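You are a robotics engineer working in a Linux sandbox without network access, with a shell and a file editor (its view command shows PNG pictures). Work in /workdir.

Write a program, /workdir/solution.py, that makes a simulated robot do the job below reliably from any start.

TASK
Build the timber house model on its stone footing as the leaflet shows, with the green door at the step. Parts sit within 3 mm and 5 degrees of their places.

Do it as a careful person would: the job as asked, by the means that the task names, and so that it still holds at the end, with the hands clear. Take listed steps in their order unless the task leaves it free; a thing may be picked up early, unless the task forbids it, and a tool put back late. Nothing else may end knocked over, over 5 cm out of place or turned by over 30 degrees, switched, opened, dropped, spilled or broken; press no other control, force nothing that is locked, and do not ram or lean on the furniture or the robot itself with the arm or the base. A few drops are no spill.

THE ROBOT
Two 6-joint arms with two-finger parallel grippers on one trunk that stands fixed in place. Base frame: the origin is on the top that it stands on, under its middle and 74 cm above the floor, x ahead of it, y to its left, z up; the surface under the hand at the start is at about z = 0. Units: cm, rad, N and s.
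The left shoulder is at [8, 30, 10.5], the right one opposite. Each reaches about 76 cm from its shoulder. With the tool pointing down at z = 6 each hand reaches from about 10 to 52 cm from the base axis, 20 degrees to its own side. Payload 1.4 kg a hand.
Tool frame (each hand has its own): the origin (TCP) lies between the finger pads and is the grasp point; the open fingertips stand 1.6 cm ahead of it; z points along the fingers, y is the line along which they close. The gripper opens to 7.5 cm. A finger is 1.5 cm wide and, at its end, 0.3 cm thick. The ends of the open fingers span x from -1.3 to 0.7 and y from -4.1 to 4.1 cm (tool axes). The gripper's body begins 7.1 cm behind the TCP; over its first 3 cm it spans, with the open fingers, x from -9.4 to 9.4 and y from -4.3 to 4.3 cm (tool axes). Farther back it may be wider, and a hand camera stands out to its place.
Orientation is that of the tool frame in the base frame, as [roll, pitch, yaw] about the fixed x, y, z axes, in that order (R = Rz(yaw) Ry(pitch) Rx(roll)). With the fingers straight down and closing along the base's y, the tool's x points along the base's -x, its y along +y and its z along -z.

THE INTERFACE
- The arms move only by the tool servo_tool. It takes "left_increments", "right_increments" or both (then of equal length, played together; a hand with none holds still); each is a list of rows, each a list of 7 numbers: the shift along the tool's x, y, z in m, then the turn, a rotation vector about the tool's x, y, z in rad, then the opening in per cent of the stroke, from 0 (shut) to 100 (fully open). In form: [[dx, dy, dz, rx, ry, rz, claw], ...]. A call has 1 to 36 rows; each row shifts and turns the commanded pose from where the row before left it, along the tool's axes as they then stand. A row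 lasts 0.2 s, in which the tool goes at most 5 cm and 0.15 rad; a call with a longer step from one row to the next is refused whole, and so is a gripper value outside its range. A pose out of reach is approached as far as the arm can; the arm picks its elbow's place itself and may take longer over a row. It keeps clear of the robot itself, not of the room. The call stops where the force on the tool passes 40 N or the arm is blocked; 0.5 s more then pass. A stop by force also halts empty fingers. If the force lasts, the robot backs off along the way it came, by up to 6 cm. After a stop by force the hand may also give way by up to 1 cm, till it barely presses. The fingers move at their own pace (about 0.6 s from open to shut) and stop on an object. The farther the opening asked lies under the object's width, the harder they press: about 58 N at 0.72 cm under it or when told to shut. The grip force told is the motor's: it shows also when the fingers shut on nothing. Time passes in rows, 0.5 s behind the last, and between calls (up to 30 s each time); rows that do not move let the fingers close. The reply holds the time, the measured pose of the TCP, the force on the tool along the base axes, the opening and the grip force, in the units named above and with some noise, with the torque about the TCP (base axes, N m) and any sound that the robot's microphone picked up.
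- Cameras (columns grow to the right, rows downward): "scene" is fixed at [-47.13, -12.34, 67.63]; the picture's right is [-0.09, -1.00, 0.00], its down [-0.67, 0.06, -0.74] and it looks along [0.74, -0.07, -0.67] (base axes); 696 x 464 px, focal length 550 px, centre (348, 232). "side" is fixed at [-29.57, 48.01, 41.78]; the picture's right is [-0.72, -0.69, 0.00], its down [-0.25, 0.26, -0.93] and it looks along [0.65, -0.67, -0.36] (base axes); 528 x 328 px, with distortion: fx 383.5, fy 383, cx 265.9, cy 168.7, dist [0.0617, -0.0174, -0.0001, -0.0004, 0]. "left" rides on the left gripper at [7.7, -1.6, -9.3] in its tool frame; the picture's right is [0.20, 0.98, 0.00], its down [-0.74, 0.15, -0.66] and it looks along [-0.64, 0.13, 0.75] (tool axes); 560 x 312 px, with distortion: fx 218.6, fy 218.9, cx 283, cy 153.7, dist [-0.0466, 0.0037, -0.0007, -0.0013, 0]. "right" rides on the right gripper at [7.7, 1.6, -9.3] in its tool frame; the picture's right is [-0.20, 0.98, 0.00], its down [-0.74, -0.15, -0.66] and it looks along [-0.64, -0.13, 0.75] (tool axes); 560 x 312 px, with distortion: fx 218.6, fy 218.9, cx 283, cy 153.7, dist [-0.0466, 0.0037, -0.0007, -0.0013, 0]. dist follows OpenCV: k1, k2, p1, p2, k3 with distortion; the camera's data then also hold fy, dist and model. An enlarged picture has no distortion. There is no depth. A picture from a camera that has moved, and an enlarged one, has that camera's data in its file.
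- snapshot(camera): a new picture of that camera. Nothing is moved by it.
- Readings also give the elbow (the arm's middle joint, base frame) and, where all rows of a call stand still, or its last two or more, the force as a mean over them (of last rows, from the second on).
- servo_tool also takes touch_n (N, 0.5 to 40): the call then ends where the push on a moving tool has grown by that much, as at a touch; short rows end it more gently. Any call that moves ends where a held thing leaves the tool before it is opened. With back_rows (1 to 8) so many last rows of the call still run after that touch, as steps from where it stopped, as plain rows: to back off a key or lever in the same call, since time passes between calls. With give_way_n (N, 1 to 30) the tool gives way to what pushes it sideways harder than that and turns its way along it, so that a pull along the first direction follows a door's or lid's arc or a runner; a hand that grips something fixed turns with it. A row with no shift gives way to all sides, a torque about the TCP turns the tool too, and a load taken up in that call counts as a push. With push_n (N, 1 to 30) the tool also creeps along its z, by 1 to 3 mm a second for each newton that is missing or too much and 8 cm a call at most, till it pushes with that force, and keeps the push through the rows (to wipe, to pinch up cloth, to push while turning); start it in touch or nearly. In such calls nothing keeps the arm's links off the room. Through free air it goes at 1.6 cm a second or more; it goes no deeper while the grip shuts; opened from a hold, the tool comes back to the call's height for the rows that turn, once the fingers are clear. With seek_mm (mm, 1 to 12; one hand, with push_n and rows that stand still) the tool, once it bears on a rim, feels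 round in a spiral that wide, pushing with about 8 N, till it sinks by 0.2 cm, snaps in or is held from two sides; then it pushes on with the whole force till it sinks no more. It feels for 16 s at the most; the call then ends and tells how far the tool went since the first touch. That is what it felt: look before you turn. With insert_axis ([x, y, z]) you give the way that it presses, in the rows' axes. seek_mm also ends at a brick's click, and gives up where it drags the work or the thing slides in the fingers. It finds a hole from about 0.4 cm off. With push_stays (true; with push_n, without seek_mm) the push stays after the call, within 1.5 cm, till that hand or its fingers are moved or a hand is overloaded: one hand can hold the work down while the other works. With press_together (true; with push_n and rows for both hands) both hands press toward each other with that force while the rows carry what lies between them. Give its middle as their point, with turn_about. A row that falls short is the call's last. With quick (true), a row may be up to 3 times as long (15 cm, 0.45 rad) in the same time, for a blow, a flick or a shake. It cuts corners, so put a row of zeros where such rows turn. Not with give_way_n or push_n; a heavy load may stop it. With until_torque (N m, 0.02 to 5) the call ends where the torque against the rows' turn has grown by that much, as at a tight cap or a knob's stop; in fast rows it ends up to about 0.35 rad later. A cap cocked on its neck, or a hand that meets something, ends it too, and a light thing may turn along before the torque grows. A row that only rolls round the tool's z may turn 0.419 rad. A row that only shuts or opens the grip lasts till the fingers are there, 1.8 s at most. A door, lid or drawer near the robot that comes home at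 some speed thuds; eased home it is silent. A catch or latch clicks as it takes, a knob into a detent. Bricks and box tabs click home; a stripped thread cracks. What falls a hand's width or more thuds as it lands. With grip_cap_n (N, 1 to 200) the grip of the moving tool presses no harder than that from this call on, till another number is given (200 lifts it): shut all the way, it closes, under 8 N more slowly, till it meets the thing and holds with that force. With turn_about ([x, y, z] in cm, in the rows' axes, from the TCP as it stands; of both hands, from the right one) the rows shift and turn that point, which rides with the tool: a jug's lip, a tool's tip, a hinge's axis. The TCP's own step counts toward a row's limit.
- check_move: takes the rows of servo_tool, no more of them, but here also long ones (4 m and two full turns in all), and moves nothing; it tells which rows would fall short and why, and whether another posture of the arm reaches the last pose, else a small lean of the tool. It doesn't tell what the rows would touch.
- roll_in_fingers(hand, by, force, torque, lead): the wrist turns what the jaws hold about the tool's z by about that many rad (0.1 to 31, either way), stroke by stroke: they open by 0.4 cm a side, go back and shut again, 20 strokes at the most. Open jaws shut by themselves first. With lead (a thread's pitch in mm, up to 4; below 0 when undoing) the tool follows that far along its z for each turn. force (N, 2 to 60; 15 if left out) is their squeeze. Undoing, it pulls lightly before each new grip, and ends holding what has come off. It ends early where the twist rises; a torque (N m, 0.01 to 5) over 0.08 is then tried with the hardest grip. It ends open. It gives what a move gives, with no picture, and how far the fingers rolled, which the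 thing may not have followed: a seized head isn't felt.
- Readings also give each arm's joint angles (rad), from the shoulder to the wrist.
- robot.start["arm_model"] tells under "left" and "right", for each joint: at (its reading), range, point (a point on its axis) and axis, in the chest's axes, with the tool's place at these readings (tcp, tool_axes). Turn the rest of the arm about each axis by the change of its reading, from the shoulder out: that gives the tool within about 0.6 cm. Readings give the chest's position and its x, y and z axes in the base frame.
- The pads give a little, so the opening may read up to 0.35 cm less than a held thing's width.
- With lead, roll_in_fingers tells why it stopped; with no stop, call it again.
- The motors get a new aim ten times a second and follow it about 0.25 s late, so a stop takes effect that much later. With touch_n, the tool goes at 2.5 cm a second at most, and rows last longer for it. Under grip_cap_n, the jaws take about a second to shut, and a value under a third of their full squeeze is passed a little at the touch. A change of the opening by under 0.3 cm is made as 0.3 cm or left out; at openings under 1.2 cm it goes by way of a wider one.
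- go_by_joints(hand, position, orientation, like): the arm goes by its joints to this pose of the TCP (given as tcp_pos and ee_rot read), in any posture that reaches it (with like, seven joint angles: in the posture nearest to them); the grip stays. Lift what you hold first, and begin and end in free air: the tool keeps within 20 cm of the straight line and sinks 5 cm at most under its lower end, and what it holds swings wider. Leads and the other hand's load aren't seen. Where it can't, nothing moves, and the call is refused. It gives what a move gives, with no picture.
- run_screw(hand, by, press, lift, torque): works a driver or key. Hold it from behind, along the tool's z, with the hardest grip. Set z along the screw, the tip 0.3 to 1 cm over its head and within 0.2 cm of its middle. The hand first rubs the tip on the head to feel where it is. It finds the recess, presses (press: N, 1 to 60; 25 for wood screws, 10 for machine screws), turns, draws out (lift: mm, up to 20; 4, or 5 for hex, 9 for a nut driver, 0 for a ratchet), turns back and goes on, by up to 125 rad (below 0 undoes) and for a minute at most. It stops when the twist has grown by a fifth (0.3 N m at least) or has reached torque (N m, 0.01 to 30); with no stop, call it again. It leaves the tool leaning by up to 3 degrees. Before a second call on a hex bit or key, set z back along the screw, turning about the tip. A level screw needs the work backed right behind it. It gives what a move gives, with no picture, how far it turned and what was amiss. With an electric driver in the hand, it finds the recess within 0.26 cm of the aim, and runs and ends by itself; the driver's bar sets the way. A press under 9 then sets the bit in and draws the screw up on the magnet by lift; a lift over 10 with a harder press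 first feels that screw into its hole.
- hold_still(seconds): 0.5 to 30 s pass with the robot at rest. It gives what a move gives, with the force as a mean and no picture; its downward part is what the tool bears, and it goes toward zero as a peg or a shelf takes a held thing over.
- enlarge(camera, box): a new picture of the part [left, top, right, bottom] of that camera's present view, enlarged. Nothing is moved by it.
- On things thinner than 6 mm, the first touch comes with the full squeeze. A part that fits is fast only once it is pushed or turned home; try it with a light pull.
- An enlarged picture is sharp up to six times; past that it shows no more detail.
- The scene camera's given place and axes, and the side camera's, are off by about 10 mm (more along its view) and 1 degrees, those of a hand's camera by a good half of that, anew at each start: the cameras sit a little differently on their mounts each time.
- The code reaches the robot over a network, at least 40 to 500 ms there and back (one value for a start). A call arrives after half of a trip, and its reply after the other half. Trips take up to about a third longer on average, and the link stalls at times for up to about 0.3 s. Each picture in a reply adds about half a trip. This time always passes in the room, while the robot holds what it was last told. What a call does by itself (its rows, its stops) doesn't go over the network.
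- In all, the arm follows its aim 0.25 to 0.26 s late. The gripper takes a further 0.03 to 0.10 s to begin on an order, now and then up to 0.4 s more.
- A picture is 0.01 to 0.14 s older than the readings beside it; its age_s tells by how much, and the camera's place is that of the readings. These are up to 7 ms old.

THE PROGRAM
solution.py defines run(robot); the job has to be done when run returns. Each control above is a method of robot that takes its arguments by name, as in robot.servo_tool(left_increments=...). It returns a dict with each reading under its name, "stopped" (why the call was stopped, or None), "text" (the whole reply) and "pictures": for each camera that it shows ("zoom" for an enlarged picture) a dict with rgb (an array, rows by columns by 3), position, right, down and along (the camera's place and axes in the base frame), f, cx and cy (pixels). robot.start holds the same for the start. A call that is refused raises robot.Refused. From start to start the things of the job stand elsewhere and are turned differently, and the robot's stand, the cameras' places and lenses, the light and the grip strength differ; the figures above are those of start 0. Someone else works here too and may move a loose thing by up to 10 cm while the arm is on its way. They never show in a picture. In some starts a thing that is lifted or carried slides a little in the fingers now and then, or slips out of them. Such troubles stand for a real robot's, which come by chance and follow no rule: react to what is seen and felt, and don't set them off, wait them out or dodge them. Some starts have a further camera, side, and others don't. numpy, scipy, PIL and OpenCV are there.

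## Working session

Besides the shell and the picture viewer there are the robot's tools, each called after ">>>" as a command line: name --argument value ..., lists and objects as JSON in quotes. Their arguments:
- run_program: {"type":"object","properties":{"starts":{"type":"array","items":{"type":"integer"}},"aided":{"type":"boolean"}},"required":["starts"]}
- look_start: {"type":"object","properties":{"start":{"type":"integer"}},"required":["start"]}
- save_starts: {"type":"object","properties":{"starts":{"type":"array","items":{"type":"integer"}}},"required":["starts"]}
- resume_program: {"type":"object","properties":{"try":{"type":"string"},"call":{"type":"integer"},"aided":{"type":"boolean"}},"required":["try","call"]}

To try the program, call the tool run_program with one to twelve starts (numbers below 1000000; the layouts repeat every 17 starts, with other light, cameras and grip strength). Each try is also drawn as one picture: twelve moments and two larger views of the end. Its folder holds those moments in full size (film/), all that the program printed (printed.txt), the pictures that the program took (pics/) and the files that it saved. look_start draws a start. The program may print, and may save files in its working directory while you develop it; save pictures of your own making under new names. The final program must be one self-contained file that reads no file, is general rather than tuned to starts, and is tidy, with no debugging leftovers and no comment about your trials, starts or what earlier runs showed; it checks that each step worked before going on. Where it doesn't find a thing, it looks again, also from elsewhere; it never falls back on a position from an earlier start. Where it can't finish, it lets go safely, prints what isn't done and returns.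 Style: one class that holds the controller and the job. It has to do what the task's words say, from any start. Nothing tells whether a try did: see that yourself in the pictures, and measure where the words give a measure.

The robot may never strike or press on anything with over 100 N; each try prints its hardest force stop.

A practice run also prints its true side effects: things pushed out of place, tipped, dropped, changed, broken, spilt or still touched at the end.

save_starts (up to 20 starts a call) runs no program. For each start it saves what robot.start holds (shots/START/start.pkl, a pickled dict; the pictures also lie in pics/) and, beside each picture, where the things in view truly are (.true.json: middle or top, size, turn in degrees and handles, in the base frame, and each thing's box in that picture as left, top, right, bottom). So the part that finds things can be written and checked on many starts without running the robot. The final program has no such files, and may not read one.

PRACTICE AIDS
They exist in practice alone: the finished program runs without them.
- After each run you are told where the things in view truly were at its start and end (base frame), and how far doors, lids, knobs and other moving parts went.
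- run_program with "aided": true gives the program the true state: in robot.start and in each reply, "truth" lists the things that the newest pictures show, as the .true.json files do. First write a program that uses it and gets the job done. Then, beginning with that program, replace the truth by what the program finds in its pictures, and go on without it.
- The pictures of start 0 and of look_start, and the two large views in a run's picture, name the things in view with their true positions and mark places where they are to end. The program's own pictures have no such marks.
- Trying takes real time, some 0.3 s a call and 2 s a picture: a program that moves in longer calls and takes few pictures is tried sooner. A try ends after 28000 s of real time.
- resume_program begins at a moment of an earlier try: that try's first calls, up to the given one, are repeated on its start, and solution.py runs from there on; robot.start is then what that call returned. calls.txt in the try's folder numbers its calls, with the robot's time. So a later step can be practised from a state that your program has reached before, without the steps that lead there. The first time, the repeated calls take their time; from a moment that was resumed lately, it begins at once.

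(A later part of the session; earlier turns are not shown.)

```bash
cd /workdir && for r in 3 17 14 15 2 8; do echo "## $r"; sed -n '1,/FOUND/p' runs/018_start$r/log.txt | grep -E "study|\[d" | cut -c1-100 | awk '/^ +\[d/{d=$0; sub(/^ +/,"",d); next} {print $0, d; d=""}'; done; ./lg 018_start14 | sed -n '/PLAN 13 post pick/,/PLAN 12/p' | cut -c1-150
```

```text
## 3
   study post 2 25.5 [22.6 21.5 20.6] 0.91 [d1] err [-0.03 -0.1  -0.  ] yaw 0 tilt 0.0/0
   study post 2 29.4 [22.6 21.3 19. ] 0.95 [d2] err [-0.02 -0.13 -0.  ] yaw 1 tilt 0.0/0
   study post 2 22.4 [21.1 16.1 14.5] 0.9 [d3] err [-0.11 -0.13 -0.01] yaw 1 tilt 0.0/0
   study post 3 36.0 [29.3 26.6 24.1] 0.91 [d4] err [-0.12 -0.11 -0.01] yaw 1 tilt 0.0/0
   study post 2 24.5 [21.7 19.8 19. ] 0.92 [d5] err [-0.16 -0.08 -0.01] yaw 1 tilt 0.0/0
## 17
   study post 2 12.8 [11.1 10.5  9.8] 0.82 [d1] err [-0.03  0.09 -0.  ] yaw 10 tilt 90.0/90
   study post 2 21.5 [15.8 15.1  9.9] 0.83 [d2] err [ 0.06 -0.02 -0.  ] yaw 0 tilt 0.0/0
   study post 2 18.6 [18.6 18.1 14.7] 0.79 [d3] err [ 0.03 -0.1  -0.  ] yaw -0 tilt 0.0/0
   study post 3 33.4 [30.1 28.7 28.5] 0.82 [d4] err [ 0.05 -0.08 -0.  ] yaw -0 tilt 0.0/0
   study post 2 25.7 [23.3 22.8 22.6] 0.96 [d5] err [ 0.05 -0.06 -0.  ] yaw 0 tilt 0.0/0
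   study chimney 2 [] [] 0.86 
   study chimney 3 20.7 [] 0.87 [d7] err [ 0.02 -0.01 -0.  ] yaw -1 tilt 0.0/0
## 14
   study post 2 27.2 [25.  23.7 19.6] 0.96 [d1] err [-0.05  0.09 -0.  ] yaw -0 tilt 0.0/0
   study post 2 28.3 [22.8 22.6 16.6] 0.97 [d2] err [ 0.01  0.13 -0.  ] yaw -0 tilt 0.0/0
   study post 2 26.1 [25.3 18.  16. ] 0.83 [d3] err [-0.05  0.   -0.  ] yaw 1 tilt 0.0/0
   study post 3 34.1 [31.1 25.  22. ] 0.81 [d4] err [-0.08  0.02 -0.  ] yaw 90 tilt 0.0/0
   study post 2 15.6 [12.2 10.4  8.2] 0.78 [d5] err [-0.03  0.06 -0.  ] yaw -0 tilt 0.0/0
   study chimney 2 [] [] 0.77 
   study chimney 3 19.2 [] 0.84 [d7] err [-0.09 -0.03 -0.  ] yaw 0 tilt 0.0/0
## 15
   study post 2 22.6 [21.2 16.9 16.1] 0.87 [d1] err [ 0.14 -0.   -0.  ] yaw -1 tilt 0.0/0
   study post 3 32.9 [29.6 26.6 25.9] 0.89 [d2] err [ 0.2   0.02 -0.  ] yaw -1 tilt 0.0/0
   study post 2 27.7 [26.  25.  23.9] 0.92 [d3] err [ 0.32 -0.05 -0.  ] yaw -1 tilt 0.0/0
   study post 2 26.8 [24.8 24.3 22.9] 0.97 [d4] err [ 0.19  0.08 -0.  ] yaw -0 tilt 0.0/0
   study post 2 20.4 [20.  18.8 15.2] 0.85 [d5] err [ 0.37  0.02 -0.  ] yaw -90 tilt 0.0/0
   study post 2 20.2 [19.  15.4 13.6] 0.83 [d6] err [ 0.37  0.02 -0.  ] yaw -90 tilt 0.0/0
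   study post 3 29.5 [26.9 21.6 18.8] 0.83 [d7] err [ 0.31  0.1  -0.  ] yaw -0 tilt 0.0/0
   study chimney 2 [] [] 0.81 
   study chimney 3 18.6 [] 0.81 [d9] err [-0.24  0.16 -0.  ] yaw -1 tilt 0.0/0
## 2
   study post 2 24.1 [22.8 21.6 20.2] 0.9 [d1] err [-0.09 -0.09 -0.  ] yaw -90 tilt 0.0/0
   study post 3 29.2 [28.9 26.3 24.1] 0.9 [d2] err [-0.08 -0.08 -0.  ] yaw -90 tilt 0.0/0
   study post 4 42.8 [41.7 40.  33.3] 0.92 [d3] err [-0.09 -0.08 -0.  ] yaw 0 tilt 0.0/0
   study post 5 55.2 [54.7 53.8 51.2] 0.92 [d4] err [-0.1  -0.11 -0.  ] yaw -0 tilt 0.0/0
   study post 6 66.3 [62.5 59.1 59. ] 0.93 [d5] err [-0.09 -0.09 -0.  ] yaw 0 tilt 0.0/0
   study post 2 25.8 [20.3 19.9 14.5] 0.93 [d6] err [-0.13 -0.01 -0.  ] yaw 0 tilt 0.0/0
   study post 2 27.3 [22.2 19.4 19.1] 0.93 [d7] err [-0.16 -0.1  -0.  ] yaw 1 tilt 0.0/0
   study post 2 29.3 [23.2 22.7 17.8] 0.95 [d8] err [-0.13 -0.08 -0.  ] yaw 1 tilt 0.0/0
## 8
   study post 2 24.4 [21.5 18.7 16.2] 0.95 [d1] err [-0.05 -0.24 -0.  ] yaw 0 tilt 0.0/0
   study post 2 22.4 [21.3 19.3 13.4] 0.89 [d2] err [-0.16 -0.12 -0.  ] yaw 0 tilt 0.0/0
   study post 3 38.2 [32.4 30.3 23. ] 0.92 [d3] err [-0.19 -0.07 -0.  ] yaw 1 tilt 0.0/0
   study post 2 26.3 [26.1 24.6 21.7] 0.9 [d4] err [-0.07 -0.18 -0.  ] yaw 90 tilt 0.0/0
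   study post 3 40.2 [38.5 36.4 33.3] 0.94 [d5] err [-0.08 -0.22 -0.  ] yaw 0 tilt 0.0/0
   study post 2 27.3 [25.4 24.2 21.3] 0.92 [d6] err [-0.1  -0.28  0.  ] yaw 0 tilt 0.0/0
PLAN 13 post pick right 8.0 [  0.6 -17.1   0. ] direct 
   hover 24.2 0.85 [d29 c189] err [-0.04  0.04 -0.01] yaw 91 tilt 0.0/0
   hover 21.8 0.86 [d30 c190] err [-0.04  0.04 -0.01] yaw 90 tilt 0.0/0
   hover 17.6 0.82 [d31 c192] err [-0.04  0.04 -0.01] yaw 90 tilt 0.0/0
   picked -0.07 1.94 
=== call 198 clock 523 cpu 139 [d32 c198] err [0.01 0.03 0.07] yaw 90 tilt 0.6/1
PLAN 13 post place right 3.9 [  0.6 -17.1   5.3] direct 
   misfit [0.39 3.04 0.62] 53.2 0.83 [-1.   0.5 -1.3] [d34 c206] err [-0.08  0.03  0.04] yaw 90 tilt 0.1/0
   misfit [0.07 1.53 0.57] 54.2 0.8 [ 0.  -1.   0.9] [d35 c211] err [0.01 0.05 0.03] yaw 90 tilt 0.3/0
   misfit [0.05 0.12 0.56] 32.9 0.83 [-0.3  0.   0.3] [d36 c216] err [0.01 0.06 0.02] yaw 90 tilt 0.3/0
   misfit [0.03 0.   0.46] 32.7 0.79 [ 0.8 -0.5  4.6] [d37 c221] err [-0.06  0.08  0.  ] yaw 90 tilt 0.3/0
   released [ 0.01  0.02  0.    0.    0.   -0.01] 86.1 0.88 [d38 c227] err [-0.08  0.    0.  ] yaw 90 tilt 0.1/0
=== call 227 clock 563 cpu 143 
PLAN 12 post pick right 7.9 [ -2.5 -11.6   0. ] direct 
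```

```bash
cd /workdir && ./py - <<'E'
import cv2,glob,numpy as np
a=cv2.imread('runs/018_start14/d004_try.jpg'); b=cv2.imread('runs/018_start2/d003_try.jpg')
cv2.imwrite('v/a.jpg',cv2.resize(np.vstack([a,b]),None,fx=.8,fy=.8,interpolation=cv2.INTER_AREA))
E
ls runs/018_start14/pics | head -5; ls runs/018_start14/pics | wc -l; du -sh runs; df -h /workdir | tail -1
```

```text
000_left.json
000_left.png
000_right.json
000_right.png
000_scene.json
594
2.2G	runs
/dev/vda        252G  4.2G   78G   6% /
```

View /workdir/v/a.jpg

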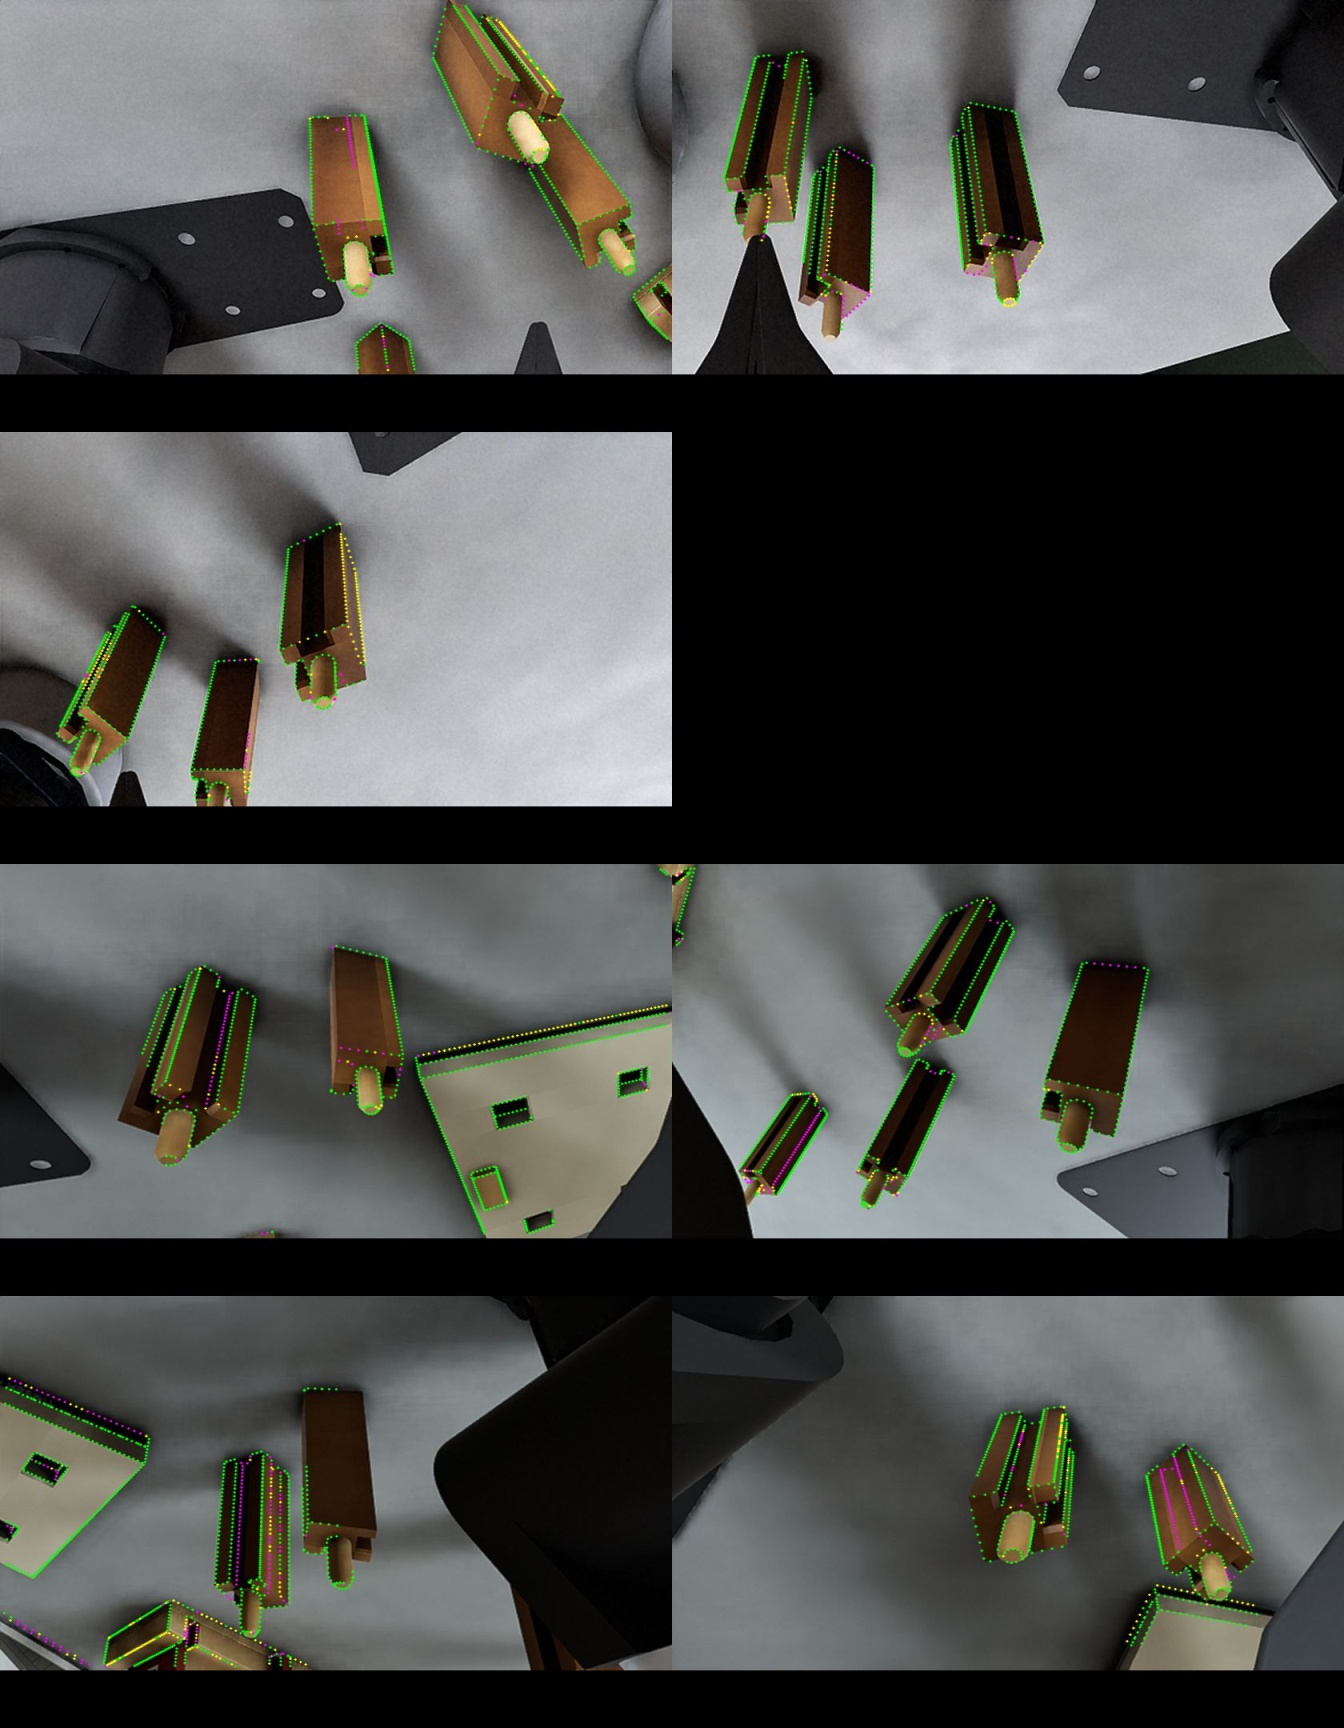

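```bash
cd /workdir && ./lg 018_start17 | sed -n '/PLAN 13/,$p' | cut -c1-150 | head -8;  ./lg 018_start17 | grep -A30 Traceback | grep -E "line|Error"; echo; grep -B14 -m1 "TROUBLE" runs/018_start2/log.txt | cut -c1-150; grep -A40 Traceback runs/018_start2/log.txt | grep -E "line "; ./lg 018_start8 | grep -E "PLAN.*\[.*\[" ; ./lg 018_start15 | grep -E "PLAN.*\[.*\["; grep FOUND runs/018_start17/log.txt
```

```text
PLAN 13 post pick right 5.5 [-8.1 -7.2  0. ] direct 
TROUBLE the right arm has no free way 
=== call 172 clock 408 cpu 144 
PLAN 13 post pick right 5.5 [-8.1 -7.2  0. ] direct 
TROUBLE the right arm has no free way 
=== call 174 clock 414 cpu 148 
PLAN 13 post pick right 5.5 [-8.1 -7.2  0. ] direct 
TROUBLE the right arm has no free way 
  File "solution.py", line 1923, in run 
  File "solution.py", line 1805, in build 
  File "solution.py", line 1912, in advance 
  File "solution.py", line 1781, in advance 
  File "solution.py", line 1907, in pick 
  File "solution.py", line 1637, in pick 
  File "solution.py", line 1029, in travel 
    raise RuntimeError(f"the {arm.name} arm has no free way") 
RuntimeError: the right arm has no free way 

      [d39 c234] err [-0.04  0.    0.02] yaw 1 tilt 0.3/0
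   misfit [0.03 0.02 0.37] 24.4 0.86 [-0.5  0.5  3.4]
      [d40 c240] err [-0.02  0.    0.  ] yaw 1 tilt 0.1/0
   released [-0.02 -0.02  0.   -0.   -0.   -0.01] 80.9 0.89
=== call 240 clock 492 cpu 166
PLAN 12 post pick right 6.4 [15.8 28.8  0. ] direct
      [d41 c246] err [-0.08 -0.11  0.  ] yaw -0 tilt 0.0/0
   hover 13.6 0.9
      [d42 c247] err [-0.08 -0.08  0.  ] yaw -0 tilt 0.0/0
   hover 18.9 0.7
      steered 7.43 [ -58.  -81.   76.  291. -156.  147.]
      [d43 c254] err [-0.08 -0.07  0.  ] yaw -0 tilt 0.0/0
   hover 17.9 0.71
      steered 7.45 [ -57.  -84.   82.  286. -157.  143.]
TROUBLE row 2 steps farther than a row can; nothing moved
  File "solution.py", line 1923, in run
  File "solution.py", line 1804, in build
  File "solution.py", line 1917, in recover
  File "solution.py", line 1797, in recover
  File "solution.py", line 1074, in withdraw
  File "solution.py", line 1062, in plumb
  File "solution.py", line 899, in play
  File "solution.py", line 1848, in call
PLAN 9 end wall pick left 3.3 [42.4 25.6  0.6] [16. 11.] 
PLAN 9 end wall place left -0.6 [30.4 38.4 29.6] [16. 11.] 
FOUND [('footing', [27.3, -14.0]), ('roof', [67.3, -29.0]), ('ridge beam', [40.6, -34.8]), ('plate', [21.7, -37.9]), ('plate', [29.2, -37.4]), ('leaflet', [49.4, 0.5]), ('rack', [9.0, 8.6]), ('door wall', [2.9, 14.2]), ('end wall', [7.0, 10.5]), ('window wall', [11.0, 6.8]), ('end wall', [15.1, 3.1]), ('gable', [43.7, -21.4]), ('gable', [48.7, -27.3]), ('post', [-2.7, -16.9]), ('post', [-8.1, -7.2]), ('post', [7.9, -8.4]), ('post', [11.3, -15.0]), ('chimney', [44.3, -47.4])]
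```

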